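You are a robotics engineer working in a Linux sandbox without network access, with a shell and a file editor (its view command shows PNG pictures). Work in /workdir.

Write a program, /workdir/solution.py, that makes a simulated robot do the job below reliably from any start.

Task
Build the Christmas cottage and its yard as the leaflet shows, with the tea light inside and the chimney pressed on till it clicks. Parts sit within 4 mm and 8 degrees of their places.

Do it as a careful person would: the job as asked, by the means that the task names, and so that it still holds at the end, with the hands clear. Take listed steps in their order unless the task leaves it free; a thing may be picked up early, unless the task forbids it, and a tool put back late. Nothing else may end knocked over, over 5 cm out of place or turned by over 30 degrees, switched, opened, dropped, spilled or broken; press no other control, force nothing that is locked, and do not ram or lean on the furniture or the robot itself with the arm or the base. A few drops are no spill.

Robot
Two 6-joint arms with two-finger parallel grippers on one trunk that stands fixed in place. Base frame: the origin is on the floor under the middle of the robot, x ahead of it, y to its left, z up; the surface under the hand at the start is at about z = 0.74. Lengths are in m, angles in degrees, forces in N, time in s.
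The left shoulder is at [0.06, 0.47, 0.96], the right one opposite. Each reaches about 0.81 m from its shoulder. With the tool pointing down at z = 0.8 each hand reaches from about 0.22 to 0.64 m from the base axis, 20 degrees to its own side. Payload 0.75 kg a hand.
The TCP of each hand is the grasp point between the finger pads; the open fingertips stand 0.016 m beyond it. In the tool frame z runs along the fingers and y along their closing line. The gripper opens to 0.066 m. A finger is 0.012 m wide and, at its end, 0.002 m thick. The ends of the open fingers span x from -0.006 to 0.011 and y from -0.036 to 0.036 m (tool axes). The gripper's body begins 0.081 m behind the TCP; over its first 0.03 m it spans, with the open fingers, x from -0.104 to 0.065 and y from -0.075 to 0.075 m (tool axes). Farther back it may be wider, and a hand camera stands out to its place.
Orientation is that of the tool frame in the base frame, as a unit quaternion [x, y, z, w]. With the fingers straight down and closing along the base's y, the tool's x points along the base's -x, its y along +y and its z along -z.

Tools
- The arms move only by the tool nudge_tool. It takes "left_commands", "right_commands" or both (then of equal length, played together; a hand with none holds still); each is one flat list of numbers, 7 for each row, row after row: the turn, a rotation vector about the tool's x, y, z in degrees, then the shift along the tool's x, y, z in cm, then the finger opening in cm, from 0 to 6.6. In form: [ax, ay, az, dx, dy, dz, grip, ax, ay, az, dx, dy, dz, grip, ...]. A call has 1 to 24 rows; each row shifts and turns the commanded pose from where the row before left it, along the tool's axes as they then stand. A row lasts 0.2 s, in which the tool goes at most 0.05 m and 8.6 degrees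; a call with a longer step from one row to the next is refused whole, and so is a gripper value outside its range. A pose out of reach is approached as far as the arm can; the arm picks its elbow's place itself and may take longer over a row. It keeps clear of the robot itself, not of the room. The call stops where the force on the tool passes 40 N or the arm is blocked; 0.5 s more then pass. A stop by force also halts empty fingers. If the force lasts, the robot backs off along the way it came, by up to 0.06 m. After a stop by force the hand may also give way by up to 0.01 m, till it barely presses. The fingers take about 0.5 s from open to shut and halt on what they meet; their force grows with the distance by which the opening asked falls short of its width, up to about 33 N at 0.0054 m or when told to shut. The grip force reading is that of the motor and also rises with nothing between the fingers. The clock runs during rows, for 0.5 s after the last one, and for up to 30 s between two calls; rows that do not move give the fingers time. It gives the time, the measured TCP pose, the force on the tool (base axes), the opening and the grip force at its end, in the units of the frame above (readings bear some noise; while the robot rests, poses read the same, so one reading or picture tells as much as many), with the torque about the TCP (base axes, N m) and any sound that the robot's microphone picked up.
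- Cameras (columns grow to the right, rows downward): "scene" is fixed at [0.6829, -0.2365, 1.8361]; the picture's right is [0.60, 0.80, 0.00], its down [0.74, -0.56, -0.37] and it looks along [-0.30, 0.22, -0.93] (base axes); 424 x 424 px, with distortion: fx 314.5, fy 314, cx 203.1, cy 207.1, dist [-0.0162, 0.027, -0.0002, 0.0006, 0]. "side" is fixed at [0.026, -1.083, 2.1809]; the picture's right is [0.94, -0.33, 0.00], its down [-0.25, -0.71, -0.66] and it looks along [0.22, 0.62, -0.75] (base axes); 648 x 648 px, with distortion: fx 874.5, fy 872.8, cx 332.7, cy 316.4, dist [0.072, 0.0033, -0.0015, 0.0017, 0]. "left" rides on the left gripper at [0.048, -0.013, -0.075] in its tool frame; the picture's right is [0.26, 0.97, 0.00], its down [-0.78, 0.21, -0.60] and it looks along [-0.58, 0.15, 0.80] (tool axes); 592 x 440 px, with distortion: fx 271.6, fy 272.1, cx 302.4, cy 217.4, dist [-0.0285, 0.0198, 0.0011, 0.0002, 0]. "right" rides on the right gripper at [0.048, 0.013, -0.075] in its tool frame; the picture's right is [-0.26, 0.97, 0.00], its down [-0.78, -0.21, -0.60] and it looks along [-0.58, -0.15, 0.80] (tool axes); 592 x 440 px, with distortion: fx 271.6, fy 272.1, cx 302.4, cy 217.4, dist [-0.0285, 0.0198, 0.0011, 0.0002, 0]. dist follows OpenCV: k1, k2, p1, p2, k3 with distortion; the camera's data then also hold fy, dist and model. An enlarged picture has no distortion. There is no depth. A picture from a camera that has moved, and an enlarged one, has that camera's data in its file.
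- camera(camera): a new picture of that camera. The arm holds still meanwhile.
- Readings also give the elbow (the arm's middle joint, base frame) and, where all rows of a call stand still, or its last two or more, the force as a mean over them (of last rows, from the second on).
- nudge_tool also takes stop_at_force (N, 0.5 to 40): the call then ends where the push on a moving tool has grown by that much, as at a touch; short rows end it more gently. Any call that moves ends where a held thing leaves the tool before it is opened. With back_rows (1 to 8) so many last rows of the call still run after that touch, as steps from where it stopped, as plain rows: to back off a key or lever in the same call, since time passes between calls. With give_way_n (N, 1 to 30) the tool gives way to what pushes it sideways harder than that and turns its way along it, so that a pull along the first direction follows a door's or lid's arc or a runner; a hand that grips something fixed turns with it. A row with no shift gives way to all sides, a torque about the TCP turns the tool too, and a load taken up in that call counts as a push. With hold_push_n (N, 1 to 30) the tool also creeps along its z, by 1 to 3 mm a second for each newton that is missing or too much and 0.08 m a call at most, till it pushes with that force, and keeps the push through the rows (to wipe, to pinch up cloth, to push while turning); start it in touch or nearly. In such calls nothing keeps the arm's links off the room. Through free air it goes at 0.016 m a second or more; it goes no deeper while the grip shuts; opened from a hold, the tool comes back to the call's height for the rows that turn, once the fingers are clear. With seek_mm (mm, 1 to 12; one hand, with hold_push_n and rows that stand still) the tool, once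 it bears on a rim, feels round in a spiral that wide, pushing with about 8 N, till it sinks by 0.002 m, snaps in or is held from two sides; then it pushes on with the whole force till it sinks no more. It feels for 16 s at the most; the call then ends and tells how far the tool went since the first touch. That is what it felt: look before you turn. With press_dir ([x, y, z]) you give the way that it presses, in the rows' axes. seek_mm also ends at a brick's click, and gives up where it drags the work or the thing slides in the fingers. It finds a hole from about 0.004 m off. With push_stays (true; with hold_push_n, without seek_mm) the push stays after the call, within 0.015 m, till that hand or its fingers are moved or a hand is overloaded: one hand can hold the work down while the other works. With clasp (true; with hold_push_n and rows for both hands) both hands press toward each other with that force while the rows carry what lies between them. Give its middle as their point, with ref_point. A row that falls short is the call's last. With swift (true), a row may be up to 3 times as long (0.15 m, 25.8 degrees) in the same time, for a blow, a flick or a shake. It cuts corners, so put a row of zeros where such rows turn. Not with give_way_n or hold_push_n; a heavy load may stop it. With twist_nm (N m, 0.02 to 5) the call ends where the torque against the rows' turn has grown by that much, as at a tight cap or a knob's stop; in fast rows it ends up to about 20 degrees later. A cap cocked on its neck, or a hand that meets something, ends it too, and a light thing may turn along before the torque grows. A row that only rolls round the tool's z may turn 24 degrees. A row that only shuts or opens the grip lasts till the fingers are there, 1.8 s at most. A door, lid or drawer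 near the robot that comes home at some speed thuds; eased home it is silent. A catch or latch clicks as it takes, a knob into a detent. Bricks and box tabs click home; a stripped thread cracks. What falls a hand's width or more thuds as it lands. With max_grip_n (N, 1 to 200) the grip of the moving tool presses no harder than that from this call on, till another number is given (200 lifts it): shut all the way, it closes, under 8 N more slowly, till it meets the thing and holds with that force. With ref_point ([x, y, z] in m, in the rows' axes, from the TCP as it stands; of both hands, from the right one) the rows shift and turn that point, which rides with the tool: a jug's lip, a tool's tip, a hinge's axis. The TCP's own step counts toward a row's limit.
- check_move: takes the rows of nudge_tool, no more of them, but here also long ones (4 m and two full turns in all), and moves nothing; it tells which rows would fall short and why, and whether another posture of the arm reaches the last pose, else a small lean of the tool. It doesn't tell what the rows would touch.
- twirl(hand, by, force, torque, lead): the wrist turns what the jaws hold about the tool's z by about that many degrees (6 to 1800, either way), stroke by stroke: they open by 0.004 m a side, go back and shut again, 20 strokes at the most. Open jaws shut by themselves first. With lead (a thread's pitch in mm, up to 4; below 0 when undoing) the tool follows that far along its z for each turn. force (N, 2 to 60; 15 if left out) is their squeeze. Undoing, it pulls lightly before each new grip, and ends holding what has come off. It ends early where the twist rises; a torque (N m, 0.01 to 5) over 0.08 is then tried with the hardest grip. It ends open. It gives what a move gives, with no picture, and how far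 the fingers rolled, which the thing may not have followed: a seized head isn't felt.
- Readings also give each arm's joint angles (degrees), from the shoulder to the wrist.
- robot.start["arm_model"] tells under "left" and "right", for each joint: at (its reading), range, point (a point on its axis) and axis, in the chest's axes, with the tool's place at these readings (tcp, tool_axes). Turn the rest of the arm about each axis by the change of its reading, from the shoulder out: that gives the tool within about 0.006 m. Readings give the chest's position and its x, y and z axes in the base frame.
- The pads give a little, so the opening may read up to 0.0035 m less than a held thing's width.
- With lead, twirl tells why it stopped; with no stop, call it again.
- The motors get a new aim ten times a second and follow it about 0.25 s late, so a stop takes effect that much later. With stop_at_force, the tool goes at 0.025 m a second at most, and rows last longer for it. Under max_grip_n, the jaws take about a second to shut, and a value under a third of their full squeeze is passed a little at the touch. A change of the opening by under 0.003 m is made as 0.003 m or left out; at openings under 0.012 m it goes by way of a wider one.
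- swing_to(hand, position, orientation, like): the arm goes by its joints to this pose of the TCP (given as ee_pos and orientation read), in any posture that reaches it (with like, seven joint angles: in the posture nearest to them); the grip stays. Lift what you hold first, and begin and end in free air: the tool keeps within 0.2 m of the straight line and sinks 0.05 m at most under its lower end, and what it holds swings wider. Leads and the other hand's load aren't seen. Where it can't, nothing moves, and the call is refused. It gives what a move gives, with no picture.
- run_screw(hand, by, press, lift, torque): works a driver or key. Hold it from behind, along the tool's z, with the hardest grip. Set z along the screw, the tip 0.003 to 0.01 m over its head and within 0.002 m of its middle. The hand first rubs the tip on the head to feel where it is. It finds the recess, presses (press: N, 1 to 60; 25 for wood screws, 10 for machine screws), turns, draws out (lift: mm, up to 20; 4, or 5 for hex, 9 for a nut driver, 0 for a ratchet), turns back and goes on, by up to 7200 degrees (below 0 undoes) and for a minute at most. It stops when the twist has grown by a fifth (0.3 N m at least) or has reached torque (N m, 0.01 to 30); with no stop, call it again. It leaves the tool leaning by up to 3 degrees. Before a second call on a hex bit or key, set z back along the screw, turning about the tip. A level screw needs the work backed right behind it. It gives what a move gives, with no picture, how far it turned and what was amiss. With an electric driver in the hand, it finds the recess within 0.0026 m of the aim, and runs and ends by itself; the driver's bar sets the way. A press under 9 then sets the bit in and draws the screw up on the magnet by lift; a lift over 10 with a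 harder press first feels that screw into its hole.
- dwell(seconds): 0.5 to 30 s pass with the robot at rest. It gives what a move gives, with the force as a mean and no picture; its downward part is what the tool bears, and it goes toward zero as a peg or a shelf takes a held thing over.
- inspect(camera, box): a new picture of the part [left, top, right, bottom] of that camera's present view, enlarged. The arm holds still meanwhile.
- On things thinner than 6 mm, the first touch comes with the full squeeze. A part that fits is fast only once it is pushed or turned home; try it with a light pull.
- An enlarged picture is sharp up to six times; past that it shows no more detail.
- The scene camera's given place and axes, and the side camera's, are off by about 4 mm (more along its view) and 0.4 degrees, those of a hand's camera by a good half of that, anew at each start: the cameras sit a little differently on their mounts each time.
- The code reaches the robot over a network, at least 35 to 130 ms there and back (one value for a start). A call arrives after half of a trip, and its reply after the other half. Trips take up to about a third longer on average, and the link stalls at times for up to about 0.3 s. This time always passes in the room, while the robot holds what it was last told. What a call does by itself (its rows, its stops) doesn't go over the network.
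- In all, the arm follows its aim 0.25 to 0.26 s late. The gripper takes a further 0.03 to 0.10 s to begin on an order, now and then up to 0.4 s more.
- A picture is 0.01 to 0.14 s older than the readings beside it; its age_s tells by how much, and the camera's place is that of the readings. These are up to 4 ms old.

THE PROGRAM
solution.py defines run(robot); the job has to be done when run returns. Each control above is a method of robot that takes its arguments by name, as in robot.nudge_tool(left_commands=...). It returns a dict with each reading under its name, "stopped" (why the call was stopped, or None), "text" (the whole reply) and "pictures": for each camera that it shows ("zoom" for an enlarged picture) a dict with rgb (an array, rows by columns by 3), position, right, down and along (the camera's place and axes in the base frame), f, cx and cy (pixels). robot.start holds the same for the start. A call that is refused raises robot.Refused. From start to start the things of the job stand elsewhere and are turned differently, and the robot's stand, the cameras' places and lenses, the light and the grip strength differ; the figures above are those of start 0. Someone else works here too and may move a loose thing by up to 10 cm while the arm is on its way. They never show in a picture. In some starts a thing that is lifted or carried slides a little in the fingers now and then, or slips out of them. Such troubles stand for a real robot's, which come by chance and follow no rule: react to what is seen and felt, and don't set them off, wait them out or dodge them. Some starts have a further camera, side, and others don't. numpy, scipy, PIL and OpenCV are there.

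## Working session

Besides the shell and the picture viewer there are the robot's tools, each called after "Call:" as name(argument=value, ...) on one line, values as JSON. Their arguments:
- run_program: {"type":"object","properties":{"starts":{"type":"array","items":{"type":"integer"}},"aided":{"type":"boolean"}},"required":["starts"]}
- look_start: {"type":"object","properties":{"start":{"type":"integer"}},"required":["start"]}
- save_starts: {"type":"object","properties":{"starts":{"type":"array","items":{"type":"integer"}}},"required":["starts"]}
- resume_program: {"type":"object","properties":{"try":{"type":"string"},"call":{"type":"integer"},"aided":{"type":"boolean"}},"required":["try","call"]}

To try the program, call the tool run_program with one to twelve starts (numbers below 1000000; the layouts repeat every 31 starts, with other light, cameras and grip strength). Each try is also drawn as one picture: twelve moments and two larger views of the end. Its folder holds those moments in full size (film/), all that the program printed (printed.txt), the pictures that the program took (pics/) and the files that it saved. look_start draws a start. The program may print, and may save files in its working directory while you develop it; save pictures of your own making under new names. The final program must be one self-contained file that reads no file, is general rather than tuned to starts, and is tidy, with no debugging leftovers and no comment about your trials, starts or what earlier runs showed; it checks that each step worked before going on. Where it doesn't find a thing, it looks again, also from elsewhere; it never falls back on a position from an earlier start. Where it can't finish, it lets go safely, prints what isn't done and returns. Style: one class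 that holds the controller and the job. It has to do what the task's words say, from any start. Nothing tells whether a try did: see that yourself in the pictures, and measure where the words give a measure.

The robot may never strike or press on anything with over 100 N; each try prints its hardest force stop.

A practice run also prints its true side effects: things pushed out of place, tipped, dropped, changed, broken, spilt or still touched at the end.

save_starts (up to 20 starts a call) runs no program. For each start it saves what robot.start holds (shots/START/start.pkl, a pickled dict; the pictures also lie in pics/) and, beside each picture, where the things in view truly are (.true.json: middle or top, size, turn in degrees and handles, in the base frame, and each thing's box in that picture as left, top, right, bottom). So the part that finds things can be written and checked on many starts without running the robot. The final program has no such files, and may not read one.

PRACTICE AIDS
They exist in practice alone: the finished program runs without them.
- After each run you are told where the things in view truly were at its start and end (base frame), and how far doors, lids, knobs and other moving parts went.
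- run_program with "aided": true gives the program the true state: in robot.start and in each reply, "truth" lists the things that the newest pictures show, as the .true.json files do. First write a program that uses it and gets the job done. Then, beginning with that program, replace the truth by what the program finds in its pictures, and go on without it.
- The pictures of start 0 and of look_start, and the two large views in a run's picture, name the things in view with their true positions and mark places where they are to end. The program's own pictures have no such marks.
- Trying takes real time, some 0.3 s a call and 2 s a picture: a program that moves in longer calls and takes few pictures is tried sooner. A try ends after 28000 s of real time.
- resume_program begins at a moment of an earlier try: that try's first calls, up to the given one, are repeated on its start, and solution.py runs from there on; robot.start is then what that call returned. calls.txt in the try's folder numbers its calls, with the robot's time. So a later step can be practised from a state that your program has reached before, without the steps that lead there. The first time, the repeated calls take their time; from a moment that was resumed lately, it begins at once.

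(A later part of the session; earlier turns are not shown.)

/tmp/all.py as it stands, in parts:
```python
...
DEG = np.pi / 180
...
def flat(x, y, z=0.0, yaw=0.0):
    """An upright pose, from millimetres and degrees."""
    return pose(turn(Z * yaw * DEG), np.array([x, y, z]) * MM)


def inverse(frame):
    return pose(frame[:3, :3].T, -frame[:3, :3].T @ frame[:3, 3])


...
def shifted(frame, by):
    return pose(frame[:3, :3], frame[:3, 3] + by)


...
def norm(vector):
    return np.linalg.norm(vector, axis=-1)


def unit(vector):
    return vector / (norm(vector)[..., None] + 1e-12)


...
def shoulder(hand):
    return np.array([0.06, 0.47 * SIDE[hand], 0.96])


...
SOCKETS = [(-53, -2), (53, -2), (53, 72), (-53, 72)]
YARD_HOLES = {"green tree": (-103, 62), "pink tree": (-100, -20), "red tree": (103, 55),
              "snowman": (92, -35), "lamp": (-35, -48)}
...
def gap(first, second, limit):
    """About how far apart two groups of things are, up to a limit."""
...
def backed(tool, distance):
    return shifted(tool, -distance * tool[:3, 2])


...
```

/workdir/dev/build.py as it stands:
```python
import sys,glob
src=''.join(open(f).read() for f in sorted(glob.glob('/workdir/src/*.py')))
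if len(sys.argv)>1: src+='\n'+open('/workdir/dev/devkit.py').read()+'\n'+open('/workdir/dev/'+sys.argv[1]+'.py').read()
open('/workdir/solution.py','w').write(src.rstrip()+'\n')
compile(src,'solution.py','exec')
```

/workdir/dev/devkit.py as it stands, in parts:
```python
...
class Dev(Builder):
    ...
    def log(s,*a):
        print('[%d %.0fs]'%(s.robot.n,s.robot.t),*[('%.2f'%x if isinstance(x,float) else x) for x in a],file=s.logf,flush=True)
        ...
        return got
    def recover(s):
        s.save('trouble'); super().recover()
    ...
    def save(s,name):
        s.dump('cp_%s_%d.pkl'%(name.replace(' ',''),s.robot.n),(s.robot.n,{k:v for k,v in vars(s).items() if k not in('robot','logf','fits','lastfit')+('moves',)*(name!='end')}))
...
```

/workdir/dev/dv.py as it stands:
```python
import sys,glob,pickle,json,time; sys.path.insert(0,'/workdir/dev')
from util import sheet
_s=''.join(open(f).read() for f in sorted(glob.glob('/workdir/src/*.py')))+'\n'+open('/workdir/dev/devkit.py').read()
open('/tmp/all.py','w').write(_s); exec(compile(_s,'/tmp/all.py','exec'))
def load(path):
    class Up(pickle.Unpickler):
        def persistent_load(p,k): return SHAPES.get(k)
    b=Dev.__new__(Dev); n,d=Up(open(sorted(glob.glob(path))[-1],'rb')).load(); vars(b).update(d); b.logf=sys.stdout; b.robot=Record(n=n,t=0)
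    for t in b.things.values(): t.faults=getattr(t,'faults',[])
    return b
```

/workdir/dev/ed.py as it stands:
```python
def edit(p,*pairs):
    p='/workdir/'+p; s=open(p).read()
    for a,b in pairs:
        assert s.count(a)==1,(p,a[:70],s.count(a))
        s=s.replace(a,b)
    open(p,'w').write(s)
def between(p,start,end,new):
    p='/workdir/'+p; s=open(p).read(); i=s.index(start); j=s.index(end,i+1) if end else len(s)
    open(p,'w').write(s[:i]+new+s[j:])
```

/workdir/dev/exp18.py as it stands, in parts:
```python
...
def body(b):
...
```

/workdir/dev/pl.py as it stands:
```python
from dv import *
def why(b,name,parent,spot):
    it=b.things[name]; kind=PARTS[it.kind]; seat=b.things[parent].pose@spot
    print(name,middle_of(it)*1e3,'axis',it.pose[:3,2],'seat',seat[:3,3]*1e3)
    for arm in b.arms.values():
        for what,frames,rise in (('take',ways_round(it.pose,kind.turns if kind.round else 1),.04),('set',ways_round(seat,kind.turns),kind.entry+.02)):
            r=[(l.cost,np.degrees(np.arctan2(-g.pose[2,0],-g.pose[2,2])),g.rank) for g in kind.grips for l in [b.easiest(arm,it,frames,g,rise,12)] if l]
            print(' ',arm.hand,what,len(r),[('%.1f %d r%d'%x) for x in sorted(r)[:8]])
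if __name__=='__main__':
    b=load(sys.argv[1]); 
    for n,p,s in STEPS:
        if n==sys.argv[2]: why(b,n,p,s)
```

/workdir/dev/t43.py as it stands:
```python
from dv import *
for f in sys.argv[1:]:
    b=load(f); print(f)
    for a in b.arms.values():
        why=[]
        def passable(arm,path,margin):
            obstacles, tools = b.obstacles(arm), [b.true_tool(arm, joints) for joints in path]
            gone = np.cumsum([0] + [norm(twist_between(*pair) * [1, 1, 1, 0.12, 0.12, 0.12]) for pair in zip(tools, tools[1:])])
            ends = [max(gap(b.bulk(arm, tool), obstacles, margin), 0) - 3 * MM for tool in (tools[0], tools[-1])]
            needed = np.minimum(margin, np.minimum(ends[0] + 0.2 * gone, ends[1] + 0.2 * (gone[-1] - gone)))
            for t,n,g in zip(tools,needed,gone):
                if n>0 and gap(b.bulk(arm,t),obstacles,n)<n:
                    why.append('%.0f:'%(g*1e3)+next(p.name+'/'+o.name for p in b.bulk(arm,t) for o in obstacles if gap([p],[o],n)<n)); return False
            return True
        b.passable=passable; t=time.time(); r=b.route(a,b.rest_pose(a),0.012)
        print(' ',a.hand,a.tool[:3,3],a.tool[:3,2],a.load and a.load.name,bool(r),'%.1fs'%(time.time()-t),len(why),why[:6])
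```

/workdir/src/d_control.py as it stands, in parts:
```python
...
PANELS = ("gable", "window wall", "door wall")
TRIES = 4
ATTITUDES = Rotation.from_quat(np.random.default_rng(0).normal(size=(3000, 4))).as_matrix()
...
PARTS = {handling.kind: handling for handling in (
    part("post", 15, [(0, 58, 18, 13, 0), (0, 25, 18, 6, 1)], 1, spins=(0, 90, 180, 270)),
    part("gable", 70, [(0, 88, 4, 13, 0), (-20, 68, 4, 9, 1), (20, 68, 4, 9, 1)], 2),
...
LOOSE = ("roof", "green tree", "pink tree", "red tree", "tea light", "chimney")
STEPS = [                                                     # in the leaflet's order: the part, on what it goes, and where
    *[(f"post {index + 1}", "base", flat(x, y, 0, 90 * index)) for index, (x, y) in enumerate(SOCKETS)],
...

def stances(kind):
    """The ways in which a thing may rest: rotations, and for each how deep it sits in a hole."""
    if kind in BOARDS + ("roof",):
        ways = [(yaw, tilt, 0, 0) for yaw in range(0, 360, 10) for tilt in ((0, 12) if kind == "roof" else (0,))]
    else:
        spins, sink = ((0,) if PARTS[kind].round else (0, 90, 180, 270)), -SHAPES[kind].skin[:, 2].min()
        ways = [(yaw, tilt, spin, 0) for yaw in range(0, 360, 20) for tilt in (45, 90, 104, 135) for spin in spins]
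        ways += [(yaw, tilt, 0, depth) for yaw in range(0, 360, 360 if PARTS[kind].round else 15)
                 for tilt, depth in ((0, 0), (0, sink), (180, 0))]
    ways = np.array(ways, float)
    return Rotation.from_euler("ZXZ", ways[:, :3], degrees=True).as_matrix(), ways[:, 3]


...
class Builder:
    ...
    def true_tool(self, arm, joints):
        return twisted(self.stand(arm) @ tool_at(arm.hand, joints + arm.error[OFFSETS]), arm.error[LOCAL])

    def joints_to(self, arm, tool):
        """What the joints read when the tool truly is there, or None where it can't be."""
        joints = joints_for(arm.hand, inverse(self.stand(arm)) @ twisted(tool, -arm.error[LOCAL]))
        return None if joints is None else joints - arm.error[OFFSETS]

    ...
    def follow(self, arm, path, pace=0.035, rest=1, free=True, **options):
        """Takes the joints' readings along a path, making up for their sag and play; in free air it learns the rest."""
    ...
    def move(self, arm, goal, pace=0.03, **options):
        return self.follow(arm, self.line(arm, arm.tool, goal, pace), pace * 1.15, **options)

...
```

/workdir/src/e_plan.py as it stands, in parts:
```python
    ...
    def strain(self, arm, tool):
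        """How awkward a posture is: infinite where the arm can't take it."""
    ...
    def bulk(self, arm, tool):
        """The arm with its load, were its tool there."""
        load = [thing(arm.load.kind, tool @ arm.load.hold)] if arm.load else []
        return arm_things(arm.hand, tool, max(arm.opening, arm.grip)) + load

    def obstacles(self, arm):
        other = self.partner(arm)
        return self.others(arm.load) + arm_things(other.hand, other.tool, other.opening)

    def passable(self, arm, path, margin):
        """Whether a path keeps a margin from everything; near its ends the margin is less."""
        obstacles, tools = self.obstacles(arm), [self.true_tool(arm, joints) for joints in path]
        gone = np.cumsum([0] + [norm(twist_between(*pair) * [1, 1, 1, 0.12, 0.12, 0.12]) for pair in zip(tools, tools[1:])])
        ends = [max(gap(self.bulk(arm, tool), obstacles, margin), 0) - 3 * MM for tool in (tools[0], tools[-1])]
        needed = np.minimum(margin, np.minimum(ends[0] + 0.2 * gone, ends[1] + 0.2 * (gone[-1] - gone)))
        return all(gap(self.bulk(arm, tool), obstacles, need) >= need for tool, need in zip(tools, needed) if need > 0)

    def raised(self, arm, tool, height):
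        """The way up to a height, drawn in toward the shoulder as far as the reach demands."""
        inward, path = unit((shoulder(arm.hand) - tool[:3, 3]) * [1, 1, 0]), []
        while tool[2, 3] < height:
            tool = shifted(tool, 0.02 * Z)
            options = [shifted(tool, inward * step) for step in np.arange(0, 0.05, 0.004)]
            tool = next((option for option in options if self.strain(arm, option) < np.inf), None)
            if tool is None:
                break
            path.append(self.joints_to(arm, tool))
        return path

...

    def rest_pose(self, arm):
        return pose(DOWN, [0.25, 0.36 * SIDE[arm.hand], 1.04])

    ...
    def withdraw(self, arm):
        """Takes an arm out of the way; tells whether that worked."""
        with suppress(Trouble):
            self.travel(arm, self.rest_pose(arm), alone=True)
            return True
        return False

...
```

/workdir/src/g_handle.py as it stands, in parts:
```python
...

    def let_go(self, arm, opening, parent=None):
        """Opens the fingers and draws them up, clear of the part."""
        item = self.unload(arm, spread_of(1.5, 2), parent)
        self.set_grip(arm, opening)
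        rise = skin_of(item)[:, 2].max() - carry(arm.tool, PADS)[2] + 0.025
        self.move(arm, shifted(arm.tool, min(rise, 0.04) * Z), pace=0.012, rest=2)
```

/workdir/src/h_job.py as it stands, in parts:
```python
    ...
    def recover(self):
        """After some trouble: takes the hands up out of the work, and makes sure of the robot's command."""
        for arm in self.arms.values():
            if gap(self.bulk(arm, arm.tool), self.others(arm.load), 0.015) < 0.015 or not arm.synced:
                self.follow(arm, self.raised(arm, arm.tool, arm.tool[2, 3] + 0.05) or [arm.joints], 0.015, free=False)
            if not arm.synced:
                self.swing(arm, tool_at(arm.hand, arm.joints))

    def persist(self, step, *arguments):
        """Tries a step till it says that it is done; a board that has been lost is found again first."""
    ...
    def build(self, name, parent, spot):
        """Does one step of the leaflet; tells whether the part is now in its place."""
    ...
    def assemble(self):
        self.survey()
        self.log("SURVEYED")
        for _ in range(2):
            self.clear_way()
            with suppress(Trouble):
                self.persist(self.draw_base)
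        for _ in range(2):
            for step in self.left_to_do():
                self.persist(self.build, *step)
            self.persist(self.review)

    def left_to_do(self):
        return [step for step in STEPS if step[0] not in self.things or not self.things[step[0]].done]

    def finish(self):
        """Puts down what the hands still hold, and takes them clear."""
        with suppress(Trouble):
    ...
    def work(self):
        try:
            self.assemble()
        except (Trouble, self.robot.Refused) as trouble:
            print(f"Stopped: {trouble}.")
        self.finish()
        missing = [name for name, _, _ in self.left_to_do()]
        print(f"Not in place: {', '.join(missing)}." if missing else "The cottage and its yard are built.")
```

```bash
cd /workdir && export OMP_NUM_THREADS=1 OPENBLAS_NUM_THREADS=1 && cat > /tmp/e.py <<'EOF'
import sys; sys.path.insert(0,'/workdir/dev')
from ed import *
between('src/e_plan.py','    def raised(self','    def rest_pose','''    def raised(self, arm, path, height):
        """A path led on up to a height, drawn in toward the shoulder as far as the reach demands."""
        tool, path = self.true_tool(arm, path[-1]), list(path)
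        inward = unit((shoulder(arm.hand) - tool[:3, 3]) * [1, 1, 0])
        while tool[2, 3] < height:
            options = [shifted(tool, 0.02 * Z + inward * step) for step in np.arange(0, 0.05, 0.004)]
            tool = next((option for option in options if self.strain(arm, option) < np.inf), None)
            if tool is None:
                break
            path.append(self.joints_to(arm, tool))
        return path

    def exits(self, arm, tool, margin):
        """Short straight paths from a pose to where the arm can rise freely; the last of them stays where it is."""
        for shift in [0 * Z] + [distance * way for distance in (0.03, 0.06, 0.1) for way in (-tool[:3, 2], -X, X, -Y, Y)]:
            stages = [shifted(tool, share * shift) for share in np.linspace(0, 1, 1 + round(norm(shift) / 0.01))]
            if all(self.strain(arm, stage) < np.inf for stage in stages[1:]):
                path = [self.joints_to(arm, stage) for stage in stages]
                if self.passable(arm, self.raised(arm, path, stages[-1][2, 3] + 0.09), margin):
                    yield path
        yield [self.joints_to(arm, tool)]

    def route(self, arm, goal, margin):
        """A free path of the joints to a pose of the tool, or None."""
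        def joined(first, second):
            for detour, height in product(([], [self.joints_to(arm, self.rest_pose(arm))]), (0, 0.88, 0.93, 0.98, 1.03, 1.08)):
                path, last = self.raised(arm, first, height), self.raised(arm, second, height)[::-1]
                for joints in detour + last[:1]:
                    span = joints - path[-1]
                    count = int(max(norm(span[:3]) / (3 * DEG), norm(span[3:]) / (6 * DEG))) + 1
                    path += [path[-1] + span * (index + 1) / count for index in range(count)]
                if self.passable(arm, path + last[1:], margin):
                    return path[1:] + last[1:]
            return None

        path = joined([arm.joints], [self.joints_to(arm, goal)])
        for ends in () if path else product(islice(self.exits(arm, arm.tool, margin), 2), islice(self.exits(arm, goal, margin), 1)):
            path = path or joined(*ends)
        return path

''')
edit('src/h_job.py',
("""                self.follow(arm, self.raised(arm, arm.tool, arm.tool[2, 3] + 0.05) or [arm.joints], 0.015, free=False)
""","""                path = self.raised(arm, next(self.exits(arm, arm.tool, 0.003)), arm.tool[2, 3] + 0.05)
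                self.follow(arm, path[1:] or path, 0.015, free=False)
"""),
("""        for _ in range(2):
            for step in self.left_to_do():
                self.persist(self.build, *step)
            self.persist(self.review)

    def left_to_do(self):
        return [step for step in STEPS if step[0] not in self.things or not self.things[step[0]].done]
""","""        for _ in range(2):
            for stage in LEAFLET:
                for step in self.left_of(stage):
                    with suppress(Trouble):
                        self.persist(self.build, *step)
                for step in self.left_of(stage):
                    self.persist(self.build, *step)
            self.persist(self.review)
            if not self.left_of(STEPS):
                break

    def left_of(self, steps):
        return [step for step in steps if step[0] not in self.things or not self.things[step[0]].done]
"""),
("self.left_to_do()]","self.left_of(STEPS)]"),
("""        for arm in self.arms.values():
            self.withdraw(arm)
""","""        for arm in self.arms.values():
            if arm.load:
                with suppress(Trouble):
                    self.release(arm)
        for arm in [*self.arms.values()] * 2:
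            self.withdraw(arm)
"""))
edit('src/g_handle.py',
("""    def let_go(self""","""    def release(self, arm):
        \"\"\"Lowers the held part where it is, till it or the hand is about to touch something, and lets it go.\"\"\"
        tool = arm.tool
        while gap(self.bulk(arm, tool), self.obstacles(arm), 0.003) >= 0.003 and self.strain(arm, tool) < np.inf:
            tool = shifted(tool, -0.003 * Z)
        self.move(arm, tool, pace=0.01)
        self.let_go(arm, arm.load.grip.opening)

    def let_go(self"""))
between('src/d_control.py','STEPS = [ ','\n\ndef stances','''LEAFLET = [                                                   # picture by picture: each part, on what it goes, and where
    [(f"post {index + 1}", "base", flat(x, y, 0, 90 * index)) for index, (x, y) in enumerate(SOCKETS)],
    [("tea light", "base", flat(0, 35))],
    [("gable 1", "base", flat(53, 35, 0, 90)), ("gable 2", "base", flat(-53, 35, 0, 90))],
    [("window wall", "base", flat(0, 72))],
    [("door wall", "base", flat(0, -2))],
    [("roof", "base", flat(0, 35, 62))],
    [("chimney", "roof", flat(0, 0, 60.5))],
    [(name, "base", flat(*YARD_HOLES[name])) for name in ("green tree", "pink tree", "red tree")],
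    [(name, "base", flat(*YARD_HOLES[name])) for name in ("snowman", "lamp")],
    [("fence 1", "base", flat(-58, -86)), ("fence 2", "base", flat(58, -86))],
]
STEPS = sum(LEAFLET, [])
''')
edit('src/d_control.py',("(0, 25, 18, 6, 1)","(0, 25, 18, 3, 1)"),("TRIES = 4","TRIES = 5"))
edit('dev/devkit.py',("    def recover(s):","""    def build(s,name,*a):
        if getattr(s,'current','')!=name: s.current=name; s.log('=====',name,'%.0fs real'%(time.time()-s.t0))
        ok=super().build(name,*a)
        if ok: s.save(name)
        return ok
    def survey(s):
        super().survey(); s.save('survey')
    def draw_base(s):
        ok=super().draw_base(); s.save('drag'); return ok
    def review(s):
        s.current='review'; s.log('=====','review'); return super().review()
    def finish(s):
        s.save('finish'); s.log('GAVE UP' if s.left_of(STEPS) else 'ALL DONE',[x[0] for x in s.left_of(STEPS)]); super().finish()
    def recover(s):"""))
open('dev/exp19.py','w').write("CAP=1900\ndef body(b): b.work()\n")
EOF
python /tmp/e.py && sed -n '/^LEAFLET/,/^def stances/p' src/d_control.py | tail -6; python dev/t43.py runs/029_start43/cp_end* runs/029_start7/cp_trouble_764* runs/029_start41/cp_trouble_834* runs/029_start42/cp_trouble_856* | cut -c1-110
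```

```text
    [("fence 1", "base", flat(-58, -86)), ("fence 2", "base", flat(58, -86))],
]
STEPS = sum(LEAFLET, [])


def stances(kind):
runs/029_start43/cp_end_1267.pkl
  left [0.41 0.07 0.98] [ 0.02  0.18 -0.98] door wall False 0.6s 31 ['20:palm/palm', '20:palm/palm', '20:palm/
  right [0.29 0.04 0.94] [ 0.47  0.27 -0.84] None True 0.4s 16 ['21:palm/palm', '21:palm/palm', '21:palm/palm'
runs/029_start7/cp_trouble_764.pkl
  left [0.36 0.14 0.83] [ 0.86 -0.12 -0.49] None True 0.4s 13 ['23:other finger/roof', '20:other finger/roof',
  right [ 0.42 -0.06  0.83] [-0.16  0.47 -0.87] red tree True 0.1s 0 []
runs/029_start41/cp_trouble_834.pkl
  left [0.32 0.2  1.03] [ 0.26 -0.87 -0.42] None False 0.6s 40 ['9:finger/window wall', '9:finger/window wall'
  right [0.34 0.11 1.01] [ 0.05  0.85 -0.53] window wall False 0.8s 40 ['17:window wall/finger', '17:window wa
runs/029_start42/cp_trouble_856.pkl
  left [0.38 0.22 0.83] [-0.52 -0.49 -0.7 ] None True 0.8s 17 ['45:finger/red tree', '20:finger/roof', '20:fin
  right [ 0.33 -0.17  0.98] [ 0.04  0.9  -0.43] snowman True 0.1s 0 []
```

```bash
cd /workdir && export OMP_NUM_THREADS=1 OPENBLAS_NUM_THREADS=1 && cat > /tmp/t.py <<'EOF'
import sys; sys.path.insert(0,'/workdir/dev')
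from pl import *
b=load('runs/029_start41/cp_trouble_834*'); a=b.arms['left']; it=b.things['window wall']
print(a.opening,a.grip,a.joints/DEG,inverse(a.tool)@it.pose*1e3)
for d in np.arange(0,.11,.01):
    t=backed(a.tool,d); print('%.2f'%d,b.strain(a,t),round(gap(b.bulk(a,t),b.obstacles(a),.03)*1e3,1),end=' | ')
print([bool(b.route(a,b.rest_pose(a),m)) for m in (.025,.012,.005)])
EOF
python /tmp/t.py 2>&1 | cut -c1-450 | head -20; dev/lr 29 41 805 836 150 | grep -v see#
```

```text
0.013 0.013000000000000001 [  26.93  -16.72  137.85   85.39   38.27 -127.5 ] [[ 744.64   11.87  667.36  -40.99]
 [   5.71  999.69  -24.15   -0.77]
 [-667.44   21.79  744.34   14.43]
 [   0.      0.      0.   1000.  ]]
0.00 0.0 2.4 | 0.01 0.0 2.5 | 0.02 0.0 3.0 | 0.03 0.0 3.2 | 0.04 0.0 4.9 | 0.05 0.0 11.6 | 0.06 0.0 18.3 | 0.07 0.0 25.0 | 0.08 0.0 30.0 | 0.09 0.0 30.0 | 0.10 0.0 30.0 | [False, False, False]
[805 1195s] PIN#187 window wall True [397.03 274.58 802.6 ] tilt 167 0.25/0.97/0.84 0.35/0.97/0.29
[805 1195s] PLAN window wall 2.5s start left -135/r0 2.69 end left 20/r2 0.17 meet -90/r1 1.3 = 15.2
[812 1211s] closed window wall 2.90 4.00 [-1.08  0.    0.16  0.   -0.32 -0.  ]
[814 1214s] PLAN window wall 1.9s start left -135/r0 0.00 end left 10/r2 0.15 meet -105/r1 1.1 = 12.2
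[823 1236s]   doubt
[828 1242s] closed window wall 2.90 4.00 [ 0.02  0.    0.38  0.   -0.01  0.  ]
[834 1246s]   doubt
[834 1246s]   seek#194 window wall 0.69>0.75 -> [-1.34  5.48  1.79 -3.71 -0.3  -1.62]
[834 1246s]   doubt
[834 1246s] passed window wall
[834 1246s] PLAN window wall 1.3s start right -101/r1 0.00 end left 10/r2 0.15 meet 10/r2 0.0 = 6.2
[834 1246s] TROUBLE there is no free way
[835 1254s]   doubt
[835 1254s] PLAN window wall 1.2s start right -101/r1 0.00 end left 10/r2 0.15 meet 10/r2 0.0 = 6.2
```

```bash
cd /workdir && export OMP_NUM_THREADS=1 OPENBLAS_NUM_THREADS=1 && cat > /tmp/e.py <<'EOF'
import sys; sys.path.insert(0,'/workdir/dev')
from ed import *
edit('src/e_plan.py',("np.minimum(ends[0] + 0.2 * gone, ends[1] + 0.2 * (gone[-1] - gone))","np.minimum(ends[0] + 8 * margin * gone, ends[1] + 8 * margin * (gone[-1] - gone))"))
edit('src/h_job.py',("self.exits(arm, arm.tool, 0.003)","self.exits(arm, arm.tool, 0.008)"))
EOF
python /tmp/e.py; python /tmp/t.py | tail -1 | grep -o '\[.*'; python dev/build.py exp19; rm -rf runs/029_*/pics
```

```text
[False, True, True]
```

Call:
run_program(starts=[16,17,18,19,20,21,22,23])

```text
start 16: the program ran to its end; ended at 2945 s after 1628 calls; force stops 0; side effects: none; picture: runs/030_start16/film.png
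truly, at the start (base frame, m): snowy yard base middle [0.434, 0.014, 0.752], turned -91.0 degrees; grooved corner post middle [0.323, 0.444, 0.785], turned -98.0 degrees; grooved corner post middle [0.315, 0.378, 0.785], turned -98.0 degrees; grooved corner post middle [0.306, 0.313, 0.785], turned -98.0 degrees; grooved corner post middle [0.297, 0.247, 0.785], turned -98.0 degrees; door wall middle [0.378, 0.401, 0.793], turned -98.0 degrees; window wall middle [0.361, 0.272, 0.793], turned -98.0 degrees; gable wall middle [0.44, 0.413, 0.812], turned -98.0 degrees; gable wall middle [0.515, 0.403, 0.812], turned -98.0 degrees; battery tea light middle [0.515, -0.285, 0.776], turned 8.0 degrees; cottage roof middle [0.493, 0.241, 0.794], turned 98.0 degrees; picket fence middle [0.315, -0.365, 0.77], turned -90.0 degrees; picket fence middle [0.37, -0.365, 0.77], turned -90.0 degrees; green brush tree middle [0.572, -0.361, 0.798], turned -76.0 degrees; pink brush tree middle [0.561, -0.505, 0.753], turned -124.0 degrees; red brush tree middle [0.495, -0.437, 0.788], turned 111.0 degrees
truly, at the end (base frame, m): snowy yard base middle [0.368, 0.022, 0.752], turned -91.0 degrees; grooved corner post middle [0.441, 0.073, 0.788], turned 179.0 degrees; grooved corner post middle [0.439, -0.032, 0.787], turned 89.0 degrees; grooved corner post middle [0.365, -0.031, 0.787], turned -1.0 degrees; grooved corner post middle [0.367, 0.075, 0.788], turned -91.0 degrees; door wall middle [0.365, 0.022, 0.795], turned 89.0 degrees; window wall middle [0.44, 0.021, 0.795], turned 89.0 degrees; gable wall middle [0.401, -0.032, 0.814], turned -1.0 degrees; gable wall middle [0.404, 0.074, 0.814], turned -1.0 degrees; battery tea light middle [0.403, 0.022, 0.778], turned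 174.0 degrees; cottage roof middle [0.403, 0.021, 0.859], turned -91.0 degrees; picket fence middle [0.315, -0.365, 0.77], turned -90.0 degrees; picket fence middle [0.37, -0.365, 0.77], turned -90.0 degrees; green brush tree middle [0.572, -0.361, 0.798], turned -76.0 degrees; pink brush tree middle [0.561, -0.505, 0.753], turned -124.0 degrees; red brush tree middle [0.495, -0.437, 0.788], turned 111.0 degrees
Stopped: the chimney can't be found.
Not in place: chimney, green tree, pink tree, red tree, snowman, lamp, fence 1, fence 2.

start 17: the program ran to its end; ended at 1506 s after 924 calls; force stops 0; side effects: none; picture: runs/030_start17/film.png
truly, at the start (base frame, m): snowy yard base middle [0.52, 0.047, 0.752], turned -5.0 degrees; grooved corner post middle [0.399, 0.479, 0.785], turned -98.0 degrees; grooved corner post middle [0.39, 0.414, 0.785], turned -98.0 degrees; grooved corner post middle [0.382, 0.349, 0.785], turned -98.0 degrees; grooved corner post middle [0.373, 0.283, 0.785], turned -98.0 degrees; door wall middle [0.454, 0.437, 0.793], turned -98.0 degrees; window wall middle [0.437, 0.308, 0.793], turned -98.0 degrees; gable wall middle [0.516, 0.448, 0.812], turned -98.0 degrees; gable wall middle [0.591, 0.438, 0.812], turned -98.0 degrees; battery tea light middle [0.402, -0.136, 0.776], turned 7.0 degrees; cottage roof middle [0.553, 0.299, 0.794], turned 150.0 degrees; picket fence middle [0.385, -0.344, 0.77], turned -92.0 degrees; picket fence middle [0.44, -0.345, 0.77], turned -92.0 degrees; green brush tree middle [0.589, -0.184, 0.804], turned -92.0 degrees; pink brush tree middle [0.667, -0.389, 0.78], turned 176.0 degrees; red brush tree middle [0.647, -0.249, 0.788], turned 86.0 degrees
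truly, at the end (base frame, m): snowy yard base middle [0.438, 0.044, 0.752], turned -3.0 degrees; grooved corner post middle [0.389, 0.119, 0.787], turned -93.0 degrees; grooved corner post middle [0.495, 0.113, 0.787], turned 177.0 degrees; grooved corner post middle [0.491, 0.039, 0.787], turned 87.0 degrees; grooved corner post middle [0.385, 0.045, 0.787], turned -3.0 degrees; door wall middle [0.437, 0.042, 0.795], turned 177.0 degrees; window wall middle [0.442, 0.116, 0.795], turned -3.0 degrees; gable wall middle [0.493, 0.077, 0.814], turned -93.0 degrees; gable wall middle [0.387, 0.082, 0.814], turned -93.0 degrees; battery tea light middle [0.44, 0.08, 0.778], turned -104.0 degrees; cottage roof middle [0.44, 0.079, 0.859], turned 177.0 degrees; picket fence middle [0.491, -0.046, 0.772], turned -4.0 degrees; picket fence middle [0.375, -0.038, 0.772], turned -4.0 degrees; green brush tree middle [0.339, 0.112, 0.806], turned -137.0 degrees; pink brush tree middle [0.337, 0.03, 0.788], turned 167.0 degrees; red brush tree middle [0.544, 0.093, 0.796], turned -160.0 degrees
The cottage and its yard are built.

start 18: the program ran to its end; ended at 1775 s after 1044 calls; force stops 0; side effects: none; picture: runs/030_start18/film.png
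truly, at the start (base frame, m): snowy yard base middle [0.418, -0.021, 0.752], turned -93.0 degrees; grooved corner post middle [0.361, 0.434, 0.785], turned -81.0 degrees; grooved corner post middle [0.372, 0.369, 0.785], turned -81.0 degrees; grooved corner post middle [0.383, 0.304, 0.785], turned -81.0 degrees; grooved corner post middle [0.393, 0.239, 0.785], turned -81.0 degrees; door wall middle [0.426, 0.409, 0.793], turned -81.0 degrees; window wall middle [0.447, 0.281, 0.793], turned -81.0 degrees; gable wall middle [0.482, 0.439, 0.812], turned -81.0 degrees; gable wall middle [0.556, 0.451, 0.812], turned -81.0 degrees; battery tea light middle [0.319, -0.218, 0.776], turned 17.0 degrees; cottage roof middle [0.57, 0.324, 0.794], turned 98.0 degrees; picket fence middle [0.359, -0.412, 0.77], turned -84.0 degrees; picket fence middle [0.414, -0.406, 0.77], turned -84.0 degrees; green brush tree middle [0.541, -0.227, 0.804], turned -84.0 degrees; pink brush tree middle [0.55, -0.312, 0.786], turned -84.0 degrees; red brush tree middle [0.698, -0.403, 0.754], turned 105.0 degrees
truly, at the end (base frame, m): snowy yard base middle [0.385, 0.046, 0.752], turned -93.0 degrees; grooved corner post middle [0.46, 0.095, 0.787], turned 177.0 degrees; grooved corner post middle [0.454, -0.011, 0.787], turned 87.0 degrees; grooved corner post middle [0.38, -0.007, 0.787], turned -3.0 degrees; grooved corner post middle [0.386, 0.099, 0.787], turned -93.0 degrees; door wall middle [0.383, 0.045, 0.795], turned 87.0 degrees; window wall middle [0.457, 0.042, 0.795], turned 87.0 degrees; gable wall middle [0.418, -0.009, 0.814], turned 177.0 degrees; gable wall middle [0.422, 0.097, 0.814], turned 177.0 degrees; battery tea light middle [0.421, 0.044, 0.778],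 turned -156.0 degrees; cottage roof middle [0.42, 0.043, 0.859], turned 88.0 degrees; picket fence middle [0.296, -0.007, 0.772], turned 87.0 degrees; picket fence middle [0.303, 0.108, 0.772], turned -94.0 degrees; green brush tree middle [0.453, 0.145, 0.806], turned 28.0 degrees; pink brush tree middle [0.371, 0.147, 0.788], turned 108.0 degrees; red brush tree middle [0.435, -0.06, 0.796], turned 120.0 degrees
The cottage and its yard are built.

start 19: the program ran to its end; ended at 2652 s after 1559 calls; force stops 0; side effects: cottage fir1 on the floor; picture: runs/030_start19/film.png
truly, at the start (base frame, m): snowy yard base middle [0.517, -0.003, 0.752], turned -84.0 degrees; grooved corner post middle [0.406, 0.465, 0.785], turned -105.0 degrees; grooved corner post middle [0.388, 0.402, 0.785], turned -105.0 degrees; grooved corner post middle [0.371, 0.338, 0.785], turned -105.0 degrees; grooved corner post middle [0.353, 0.274, 0.785], turned -105.0 degrees; door wall middle [0.454, 0.415, 0.793], turned -105.0 degrees; window wall middle [0.42, 0.29, 0.793], turned -105.0 degrees; gable wall middle [0.517, 0.419, 0.812], turned -105.0 degrees; gable wall middle [0.59, 0.399, 0.812], turned -105.0 degrees; battery tea light middle [0.61, -0.457, 0.765], turned -166.0 degrees; cottage roof middle [0.538, 0.252, 0.794], turned 128.0 degrees; picket fence middle [0.366, -0.385, 0.77], turned -87.0 degrees; picket fence middle [0.421, -0.383, 0.77], turned -87.0 degrees; green brush tree middle [0.705, -0.256, 0.754], turned 108.0 degrees; pink brush tree middle [0.316, -0.369, 0.78], turned -13.0 degrees; red brush tree middle [0.711, -0.308, 0.754], turned -83.0 degrees
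truly, at the end (base frame, m): snowy yard base middle [0.369, 0.038, 0.752], turned -83.0 degrees; grooved corner post middle [0.447, -0.006, 0.788], turned 97.0 degrees; grooved corner post middle [0.374, -0.015, 0.788], turned 7.0 degrees; grooved corner post middle [0.361, 0.09, 0.788], turned -83.0 degrees; door wall middle [0.367, 0.038, 0.795], turned 97.0 degrees; gable wall middle [0.41, -0.011, 0.814], turned -173.0 degrees; gable wall middle [0.397, 0.095, 0.814], turned -173.0 degrees; battery tea light middle [0.404, 0.043, 0.778], turned -37.0 degrees; cottage roof middle [0.403, 0.04, 0.859], turned -83.0 degrees; picket fence middle [0.291, -0.03, 0.772], turned 97.0 degrees; picket fence middle [0.277, 0.085, 0.772], turned 97.0 degrees; green brush tree middle [0.418, 0.147, 0.806], turned -71.0 degrees; pink brush tree middle [0.153, -0.539, 0.013], turned -133.0 degrees; red brush tree middle [0.436, -0.058, 0.796], turned -131.0 degrees; little lamp post middle [0.317, 0.067, 0.796], turned 65.0 degrees; wooden snowman middle [0.346, -0.058, 0.784], turned -90.0 degrees
Not in place: pink tree.

start 20: the program ran to its end; ended at 1483 s after 911 calls; force stops 1, the hardest at 40 N; side effects: none; picture: runs/030_start20/film.png
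truly, at the start (base frame, m): snowy yard base middle [0.572, 0.062, 0.752], turned -89.0 degrees; grooved corner post middle [0.427, 0.514, 0.785], turned -105.0 degrees; grooved corner post middle [0.411, 0.45, 0.785], turned -105.0 degrees; grooved corner post middle [0.394, 0.386, 0.785], turned -105.0 degrees; grooved corner post middle [0.377, 0.322, 0.785], turned -105.0 degrees; door wall middle [0.476, 0.464, 0.793], turned -105.0 degrees; window wall middle [0.443, 0.339, 0.793], turned -105.0 degrees; gable wall middle [0.54, 0.469, 0.812], turned -105.0 degrees; gable wall middle [0.612, 0.45, 0.812], turned -105.0 degrees; battery tea light middle [0.391, -0.142, 0.776], turned 66.0 degrees; cottage roof middle [0.553, 0.323, 0.794], turned -105.0 degrees; picket fence middle [0.414, -0.329, 0.77], turned -90.0 degrees; picket fence middle [0.469, -0.329, 0.77], turned -90.0 degrees; green brush tree middle [0.672, -0.249, 0.798], turned -5.0 degrees; pink brush tree middle [0.368, -0.243, 0.78], turned -11.0 degrees; red brush tree middle [0.67, -0.172, 0.788], turned 129.0 degrees
truly, at the end (base frame, m): snowy yard base middle [0.407, 0.044, 0.752], turned -94.0 degrees; grooved corner post middle [0.483, 0.092, 0.787], turned 176.0 degrees; grooved corner post middle [0.475, -0.014, 0.787], turned 86.0 degrees; grooved corner post middle [0.401, -0.009, 0.787], turned -4.0 degrees; grooved corner post middle [0.409, 0.097, 0.787], turned -94.0 degrees; door wall middle [0.405, 0.044, 0.795], turned 86.0 degrees; window wall middle [0.479, 0.039, 0.795], turned 86.0 degrees; gable wall middle [0.439, -0.011, 0.814], turned -4.0 degrees; gable wall middle [0.447, 0.095, 0.814], turned 176.0 degrees; battery tea light middle [0.443, 0.042, 0.778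], turned 119.0 degrees; cottage roof middle [0.443, 0.041, 0.859], turned -94.0 degrees; picket fence middle [0.414, -0.329, 0.77], turned -90.0 degrees; picket fence middle [0.469, -0.329, 0.77], turned -90.0 degrees; green brush tree middle [0.672, -0.249, 0.798], turned -5.0 degrees; pink brush tree middle [0.368, -0.243, 0.78], turned -11.0 degrees; red brush tree middle [0.67, -0.172, 0.788], turned 129.0 degrees
Stopped: the chimney is not where it was expected.
Not in place: chimney, green tree, pink tree, red tree, snowman, lamp, fence 1, fence 2.

start 21: the program ran to its end; ended at 1370 s after 829 calls; force stops 0; side effects: none; picture: runs/030_start21/film.png
truly, at the start (base frame, m): snowy yard base middle [0.442, 0.006, 0.752], turned -89.0 degrees; grooved corner post middle [0.336, 0.403, 0.785], turned -84.0 degrees; grooved corner post middle [0.343, 0.337, 0.785], turned -84.0 degrees; grooved corner post middle [0.349, 0.271, 0.785], turned -84.0 degrees; grooved corner post middle [0.356, 0.206, 0.785], turned -84.0 degrees; door wall middle [0.4, 0.374, 0.793], turned -84.0 degrees; window wall middle [0.412, 0.244, 0.793], turned -84.0 degrees; gable wall middle [0.457, 0.4, 0.812], turned -84.0 degrees; gable wall middle [0.532, 0.407, 0.812], turned -84.0 degrees; battery tea light middle [0.423, -0.241, 0.776], turned -19.0 degrees; cottage roof middle [0.575, 0.251, 0.785], turned 89.0 degrees; picket fence middle [0.39, -0.367, 0.77], turned -86.0 degrees; picket fence middle [0.445, -0.363, 0.77], turned -86.0 degrees; green brush tree middle [0.59, -0.358, 0.804], turned 132.0 degrees; pink brush tree middle [0.573, -0.426, 0.78], turned 98.0 degrees; red brush tree middle [0.512, -0.517, 0.754], turned -163.0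 degrees
truly, at the end (base frame, m): snowy yard base middle [0.377, 0.018, 0.752], turned -89.0 degrees; grooved corner post middle [0.448, 0.071, 0.787], turned -179.0 degrees; grooved corner post middle [0.45, -0.035, 0.787], turned 91.0 degrees; grooved corner post middle [0.376, -0.036, 0.787], turned 1.0 degrees; grooved corner post middle [0.374, 0.07, 0.787], turned -89.0 degrees; door wall middle [0.374, 0.017, 0.795], turned 91.0 degrees; window wall middle [0.449, 0.018, 0.795], turned -89.0 degrees; gable wall middle [0.413, -0.035, 0.814], turned -179.0 degrees; gable wall middle [0.412, 0.071, 0.814], turned -179.0 degrees; battery tea light middle [0.412, 0.018, 0.778], turned -22.0 degrees; cottage roof middle [0.413, 0.018, 0.859], turned 91.0 degrees; picket fence middle [0.39, -0.367, 0.77], turned -86.0 degrees; picket fence middle [0.445, -0.363, 0.77], turned -86.0 degrees; green brush tree middle [0.59, -0.358, 0.804], turned 132.0 degrees; pink brush tree middle [0.573, -0.426, 0.78], turned 98.0 degrees; red brush tree middle [0.512, -0.517, 0.754], turned -163.0 degrees
Stopped: it doesn't stay done.
Not in place: chimney, green tree, pink tree, red tree, snowman, lamp, fence 1, fence 2.

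start 22: the program ran to its end; ended at 1841 s after 1085 calls; force stops 0; side effects: none; picture: runs/030_start22/film.png
truly, at the start (base frame, m): snowy yard base middle [0.5, 0.016, 0.752], turned -89.0 degrees; grooved corner post middle [0.386, 0.451, 0.785], turned -90.0 degrees; grooved corner post middle [0.386, 0.385, 0.785], turned -90.0 degrees; grooved corner post middle [0.387, 0.319, 0.785], turned -90.0 degrees; grooved corner post middle [0.387, 0.253, 0.785], turned -90.0 degrees; door wall middle [0.446, 0.416, 0.793], turned -90.0 degrees; window wall middle [0.447, 0.286, 0.793], turned -90.0 degrees; gable wall middle [0.506, 0.437, 0.812], turned -90.0 degrees; gable wall middle [0.581, 0.437, 0.812], turned -90.0 degrees; battery tea light middle [0.589, -0.327, 0.776], turned 3.0 degrees; cottage roof middle [0.592, 0.275, 0.794], turned -162.0 degrees; picket fence middle [0.445, -0.362, 0.77], turned -92.0 degrees; picket fence middle [0.5, -0.364, 0.77], turned -92.0 degrees; green brush tree middle [0.65, -0.203, 0.804], turned -92.0 degrees; pink brush tree middle [0.331, -0.318, 0.753], turned -90.0 degrees; red brush tree middle [0.643, -0.522, 0.754], turned -135.0 degrees
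truly, at the end (base frame, m): snowy yard base middle [0.406, 0.04, 0.752], turned -89.0 degrees; grooved corner post middle [0.477, 0.094, 0.787], turned -180.0 degrees; grooved corner post middle [0.479, -0.012, 0.787], turned 91.0 degrees; grooved corner post middle [0.405, -0.013, 0.787], turned 1.0 degrees; grooved corner post middle [0.403, 0.093, 0.787], turned -89.0 degrees; door wall middle [0.404, 0.041, 0.795], turned 91.0 degrees; window wall middle [0.478, 0.041, 0.795], turned 91.0 degrees; gable wall middle [0.442, -0.013, 0.814], turned 1.0 degrees; gable wall middle [0.441, 0.093, 0.814], turned -179.0 degrees; battery tea light middle [0.442, 0.04, 0.778], turned -17.0 degrees; cottage roof middle [0.441, 0.041, 0.859], turned 91.0 degrees; picket fence middle [0.321, -0.019, 0.772], turned -89.0 degrees; picket fence middle [0.32, 0.096, 0.772], turned -89.0 degrees; green brush tree middle [0.467, 0.143, 0.806], turned -13.0 degrees; pink brush tree middle [0.385, 0.139, 0.788], turned 99.0 degrees; red brush tree middle [0.462, -0.062, 0.796], turned -102.0 degrees
The cottage and its yard are built.

start 23: the program ran to its end; ended at 1860 s after 1061 calls; force stops 0; side effects: none; picture: runs/030_start23/film.png
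truly, at the start (base frame, m): snowy yard base middle [0.502, 0.009, 0.752], turned -98.0 degrees; grooved corner post middle [0.352, 0.406, 0.785], turned -81.0 degrees; grooved corner post middle [0.362, 0.34, 0.785], turned -81.0 degrees; grooved corner post middle [0.372, 0.275, 0.785], turned -81.0 degrees; grooved corner post middle [0.382, 0.21, 0.785], turned -81.0 degrees; door wall middle [0.417, 0.38, 0.793], turned -81.0 degrees; window wall middle [0.437, 0.252, 0.793], turned -81.0 degrees; gable wall middle [0.473, 0.409, 0.812], turned -81.0 degrees; gable wall middle [0.547, 0.421, 0.812], turned -81.0 degrees; battery tea light middle [0.386, -0.218, 0.776], turned -173.0 degrees; cottage roof middle [0.565, 0.273, 0.794], turned -177.0 degrees; picket fence middle [0.402, -0.421, 0.77], turned -74.0 degrees; picket fence middle [0.455, -0.406, 0.77], turned -74.0 degrees; green brush tree middle [0.549, -0.208, 0.804], turned -74.0 degrees; pink brush tree middle [0.572, -0.289, 0.786], turned -74.0 degrees; red brush tree middle [0.615, -0.511, 0.754], turned 6.0 degrees
truly, at the end (base frame, m): snowy yard base middle [0.374, 0.025, 0.752], turned -97.0 degrees; grooved corner post middle [0.452, 0.068, 0.788], turned 172.0 degrees; grooved corner post middle [0.439, -0.037, 0.787], turned 83.0 degrees; grooved corner post middle [0.365, -0.027, 0.787], turned -8.0 degrees; grooved corner post middle [0.379, 0.078, 0.787], turned -98.0 degrees; door wall middle [0.372, 0.025, 0.795], turned 83.0 degrees; window wall middle [0.446, 0.016, 0.795], turned -97.0 degrees; gable wall middle [0.403, -0.033, 0.814], turned 173.0 degrees; cottage roof middle [0.409, 0.022, 0.859], turned 83.0 degrees; picket fence middle [0.281, -0.021, 0.772],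 turned 83.0 degrees; picket fence middle [0.296, 0.094, 0.772], turned -97.0 degrees; green brush tree middle [0.449, 0.119, 0.806], turned 33.0 degrees; pink brush tree middle [0.367, 0.127, 0.788], turned 86.0 degrees; red brush tree middle [0.415, -0.084, 0.796], turned -58.0 degrees; little lamp post middle [0.331, 0.066, 0.796], turned -11.0 degrees; wooden snowman middle [0.327, -0.062, 0.784], turned -107.0 degrees
The cottage and its yard are built.
```

```bash
cd /workdir; dev/sm 30 | sed -E 's/ (post[1-4]|gable[12]|windowwall|doorwall|roof|tealight|fence[12]|lamp|snowman|[a-z]+tree):[12]H?( |$)/ /g; s/ (post[1-4]|gable[12]|windowwall|doorwall|roof|tealight|fence[12]|lamp|snowman|[a-z]+tree):[12]H? ([a-z])/ \2/g' | cut -c1-900
```

```text
16: pre:0 post4:1 windowwall:1 chimney:0 @734[X can't be found*10; GAVE UP]
17: pre:0 post3:4 gable2:2 chimney:1H @572[<heard: snap>] snowman:1 review:0
18: pre:0 post4:1 @222[X sits badly in fingers] doorwall:1 chimney:1 @496[<heard: snap>] snowman:1 fence1:14H @823[X doesn't go in] review:0
19: pre:0 @0[<stopped in row 13 (right hand): the held>] post3:4 gable2:1 chimney:1H @512[<heard: snap>] pinktree:0 @713[<heard: thud, stopped in row 5 (right han>; X slipped out of fingers; X can't be found*4] redtree:1HH @1006[X can't be found*3; fingers missed X] fence2:1 review:0 review:0 @1544[GAVE UP]
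20: pre:0 @0[base ?] post2:7 gable1:1 roof:1 chimney:18 @548[<heard: snap>; base ?; <stopped in row 4 (left hand): the force >; X ?*2; GAVE UP]
21: pre:0 post2:4 post4:1 @248[ASIDE tea light; no grip gets hold of X] doorwall:1 chimney:11 @519[<heard: snap>; base ?*3; GAVE UP]
22: pre:0 post4:4 windowwall:1 chimney:1HHH @496[ASIDE chimney; no grip gets hold of X; ASIDE lamp; <heard: snap>] redtree:1HH fence1:8H review:0
23: pre:0 post3:3 post4:5 windowwall:1 chimney:1 @555[<heard: snap>] pinktree:2 @754[ASIDE red tree] fence1:3H review:0
```

```bash
cd /workdir && dev/lr 30 21 519 830 130 | grep -vE "hover|press \[|lower " | head -75
```

```text
[519 857s]   see#150 r sur 1.7 base:121/125(0.2) boar:87/88(0.2) snow:9/17(0.2) rack:43/43(0.1) roof:455/487(1.7) chim:6/14(0.2) 
[519 857s]   see#151 l sur 2.6 base:44/44(0.3) boar:65/65(0.4) roof:434/458(0.3) 
[519 857s] RESULT roof [ 0.23  0.48 -0.26 -0.03  0.39  0.19]
[519 857s] ===== chimney 1070s real
[519 857s] PLAN chimney 0.3s start right 75/r0 1.33 end right 75/r0 0.73  = 5.0
[525 878s]   see#152 r sur 3.5 boar:93/97(0.4) chim:145/145(1.5) 
[529 884s] closed chimney 19.70 21.00 [ 0.79 -0.    0.86  0.    0.18 -0.  ]
[531 887s] PLAN chimney 0.0s start right 75/r0 0.00 end right 75/r0 0.74  = 3.7
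[539 918s]   see#153 l sur 1.7 base:36/37(0.3) boar:33/33(0.1) snow:9/18(0.1) chim:21/21(2.6) 
[539 918s]   see#154 r sur 0.7 chim:50/51(0.8) 
[544 920s]   see#155 l sur 1.5 base:38/38(0.1) boar:37/38(0.1) chim:76/76(1.0) 
[544 920s]   see#156 r sur 0.8 chim:109/111(0.3) 
[547 924s] touch [-0.67  1.5  11.41  0.14 -0.07 -0.  ]
[551 927s]   see#157 l sur 1.2 base:38/38(0.6) boar:33/33(0.1) snow:9/18(0.1) chim:22/22(0.1) 
[551 927s]   see#158 r sur 1.4 chim:49/52(0.2) 
[551 927s] lowered [-0.19  0.43  1.6  -0.07 -0.71  0.17]
[554 929s]   see#159 l sur 1.0 base:38/38(0.4) boar:33/33(0.1) snow:9/18(0.1) chim:23/23(0.1) 
[554 929s]   see#160 r sur 0.5 chim:49/52(0.1) 
[554 929s] lowered [-0.14  0.31  1.6  -0.09 -0.81  0.22]
[560 932s]   see#161 l sur 1.2 base:38/38(0.2) boar:38/38(0.1) chim:119/120(0.8) 
[560 932s]   see#162 r sur 1.3 chim:71/73(0.5) 
[560 932s] RESULT chimney [-0.3  -0.36  1.15 -0.86  0.16  0.22]
[566 953s]   see#163 l sur 3.1 base:313/318(0.3) boar:47/47(1.0) rack:20/20(0.7) chim:81/81(0.7) 
[570 960s] home 5 [-1.38 -0.98 -4.79] [3.2, -6.2, 15.3]
[571 961s] home 10 [-2.3   0.24 -4.94] [3.5, -6.6, 18.5]
[572 962s]   reply ['heard: snap']
[572 962s] home 15 [-2.48  3.47 -5.92] [-0.3, 0.5, 18.4]
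[576 966s]   see#164 l sur 3.2 base:307/319(0.4) boar:47/47(0.7) rack:20/20(0.6) chim:57/81(3.2) 
[576 966s] HOME [-0.11 -3.15  1.05  1.95  0.66 -0.  ]
[576 966s] PLAN chimney 0.1s start left 20/r0 0.05 end left 20/r0 0.06  = 0.1
[580 973s]   see#165 l sur 2.1 base:54/58(0.5) boar:161/161(0.4) chim:126/127(1.4) 
[584 980s] closed chimney 19.40 21.00 [ 0.48  0.    0.35 -0.    0.08 -0.  ]
[586 983s] PLAN chimney 0.0s start left 20/r0 0.00 end left 20/r0 0.06  = 0.1
[591 994s]   doubt
[591 994s]   see#166 r sur 0.7 base:43/51(0.2) rack:38/53(0.4) chim:15/15(1.6) !roof:0.16
[591 994s]   doubt
[591 994s]   see#167 l sur 0.9 base:10/16(0.4) boar:31/31(0.6) rack:58/58(0.4) chim:47/47(0.9) !roof:0.06
[596 996s]   doubt
[596 996s]   see#168 r sur 1.8 ~base:46/54(0.2) ~rack:71/111(0.3) ~gabl1:9/17(0.3) ~chim:34/57(1.0) !roof:0.00
[596 996s]   doubt
[596 996s]   see#169 l sur 1.9 base:19/33(0.2) boar:70/70(0.2) rack:107/107(0.3) chim:93/118(0.5) !roof:0.06
[599 1004s] touch [ 1.56 -1.42 13.83 -0.32 -0.53 -0.28]
[605 1014s] touch [-0.84 -1.59 13.52 -0.37 -0.29  0.05]
[609 1018s]   doubt
[609 1018s]   see#170 r sur 0.7 base:43/52(0.1) rack:46/47(0.2) gabl1:9/17(0.1) chim:16/16(0.7) !roof:0.23
[609 1018s]   doubt
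[609 1018s]   see#171 l sur 1.5 boar:23/23(0.6) rack:49/53(0.2) chim:47/48(1.3) !base:0.29 !roof:0.13
[609 1018s]   seek#172 base 0.66>0.72 -> [-0.26 -0.07 -0.03  0.01 -0.02 -0.05]
[609 1018s]   doubt
[609 1018s]   see#173 r sur 0.3 ~base:43/52(0.3) ~gabl1:9/17(0.3) !roof:0.00
[609 1018s]   doubt
[609 1018s]   see#174 l sur 2.5 ~base:2/22(10.5) ~roof:35/199(10.8) 
[609 1018s] TROUBLE the base is not where it was expected
[610 1022s]   doubt
[619 1037s]   doubt
[619 1037s]   see#175 s sur 2.8 base:366/366(12.2) !roof:0.26
[619 1037s]   see#176 l sur 0.3 base:76/83(0.9) 
[619 1037s]   see#177 r sur 0.5 base:58/59(1.9) 
[619 1037s] PLAN chimney 0.0s start left 19/r0 0.00 end left 19/r0 0.06  = 0.1
[625 1061s]   doubt
[625 1061s]   see#178 r sur 1.6 base:38/48(1.3) rack:44/51(2.1) chim:15/15(0.7) !roof:0.17
[625 1061s]   doubt
[625 1061s]   see#179 l sur 0.7 boar:22/22(1.2) rack:49/50(0.5) chim:48/49(0.5) !base:0.22 !roof:0.13
[625 1061s]   seek#180 base 0.62>0.67
[630 1065s]   doubt
[630 1065s]   see#181 r sur 1.0 ~base:43/63(0.1) ~rack:80/102(0.4) ~chim:41/52(0.4) !roof:0.00
[630 1065s]   doubt
[630 1065s]   see#182 l sur 0.6 boar:57/57(0.4) rack:93/97(0.3) chim:113/116(0.2) !base:0.14 !roof:0.11
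[630 1065s]   seek#183 base 0.67>0.70
[630 1065s]   seek#184 chimney 0.85>0.87
[630 1065s] TROUBLE the base is not where it was expected
[631 1071s]   doubt
[640 1087s]   doubt
[640 1087s]   see#185 s sur 0.4 base:382/386(4.8) !roof:0.24
[640 1087s]   see#186 l sur 0.4 base:77/83(1.0) 
```

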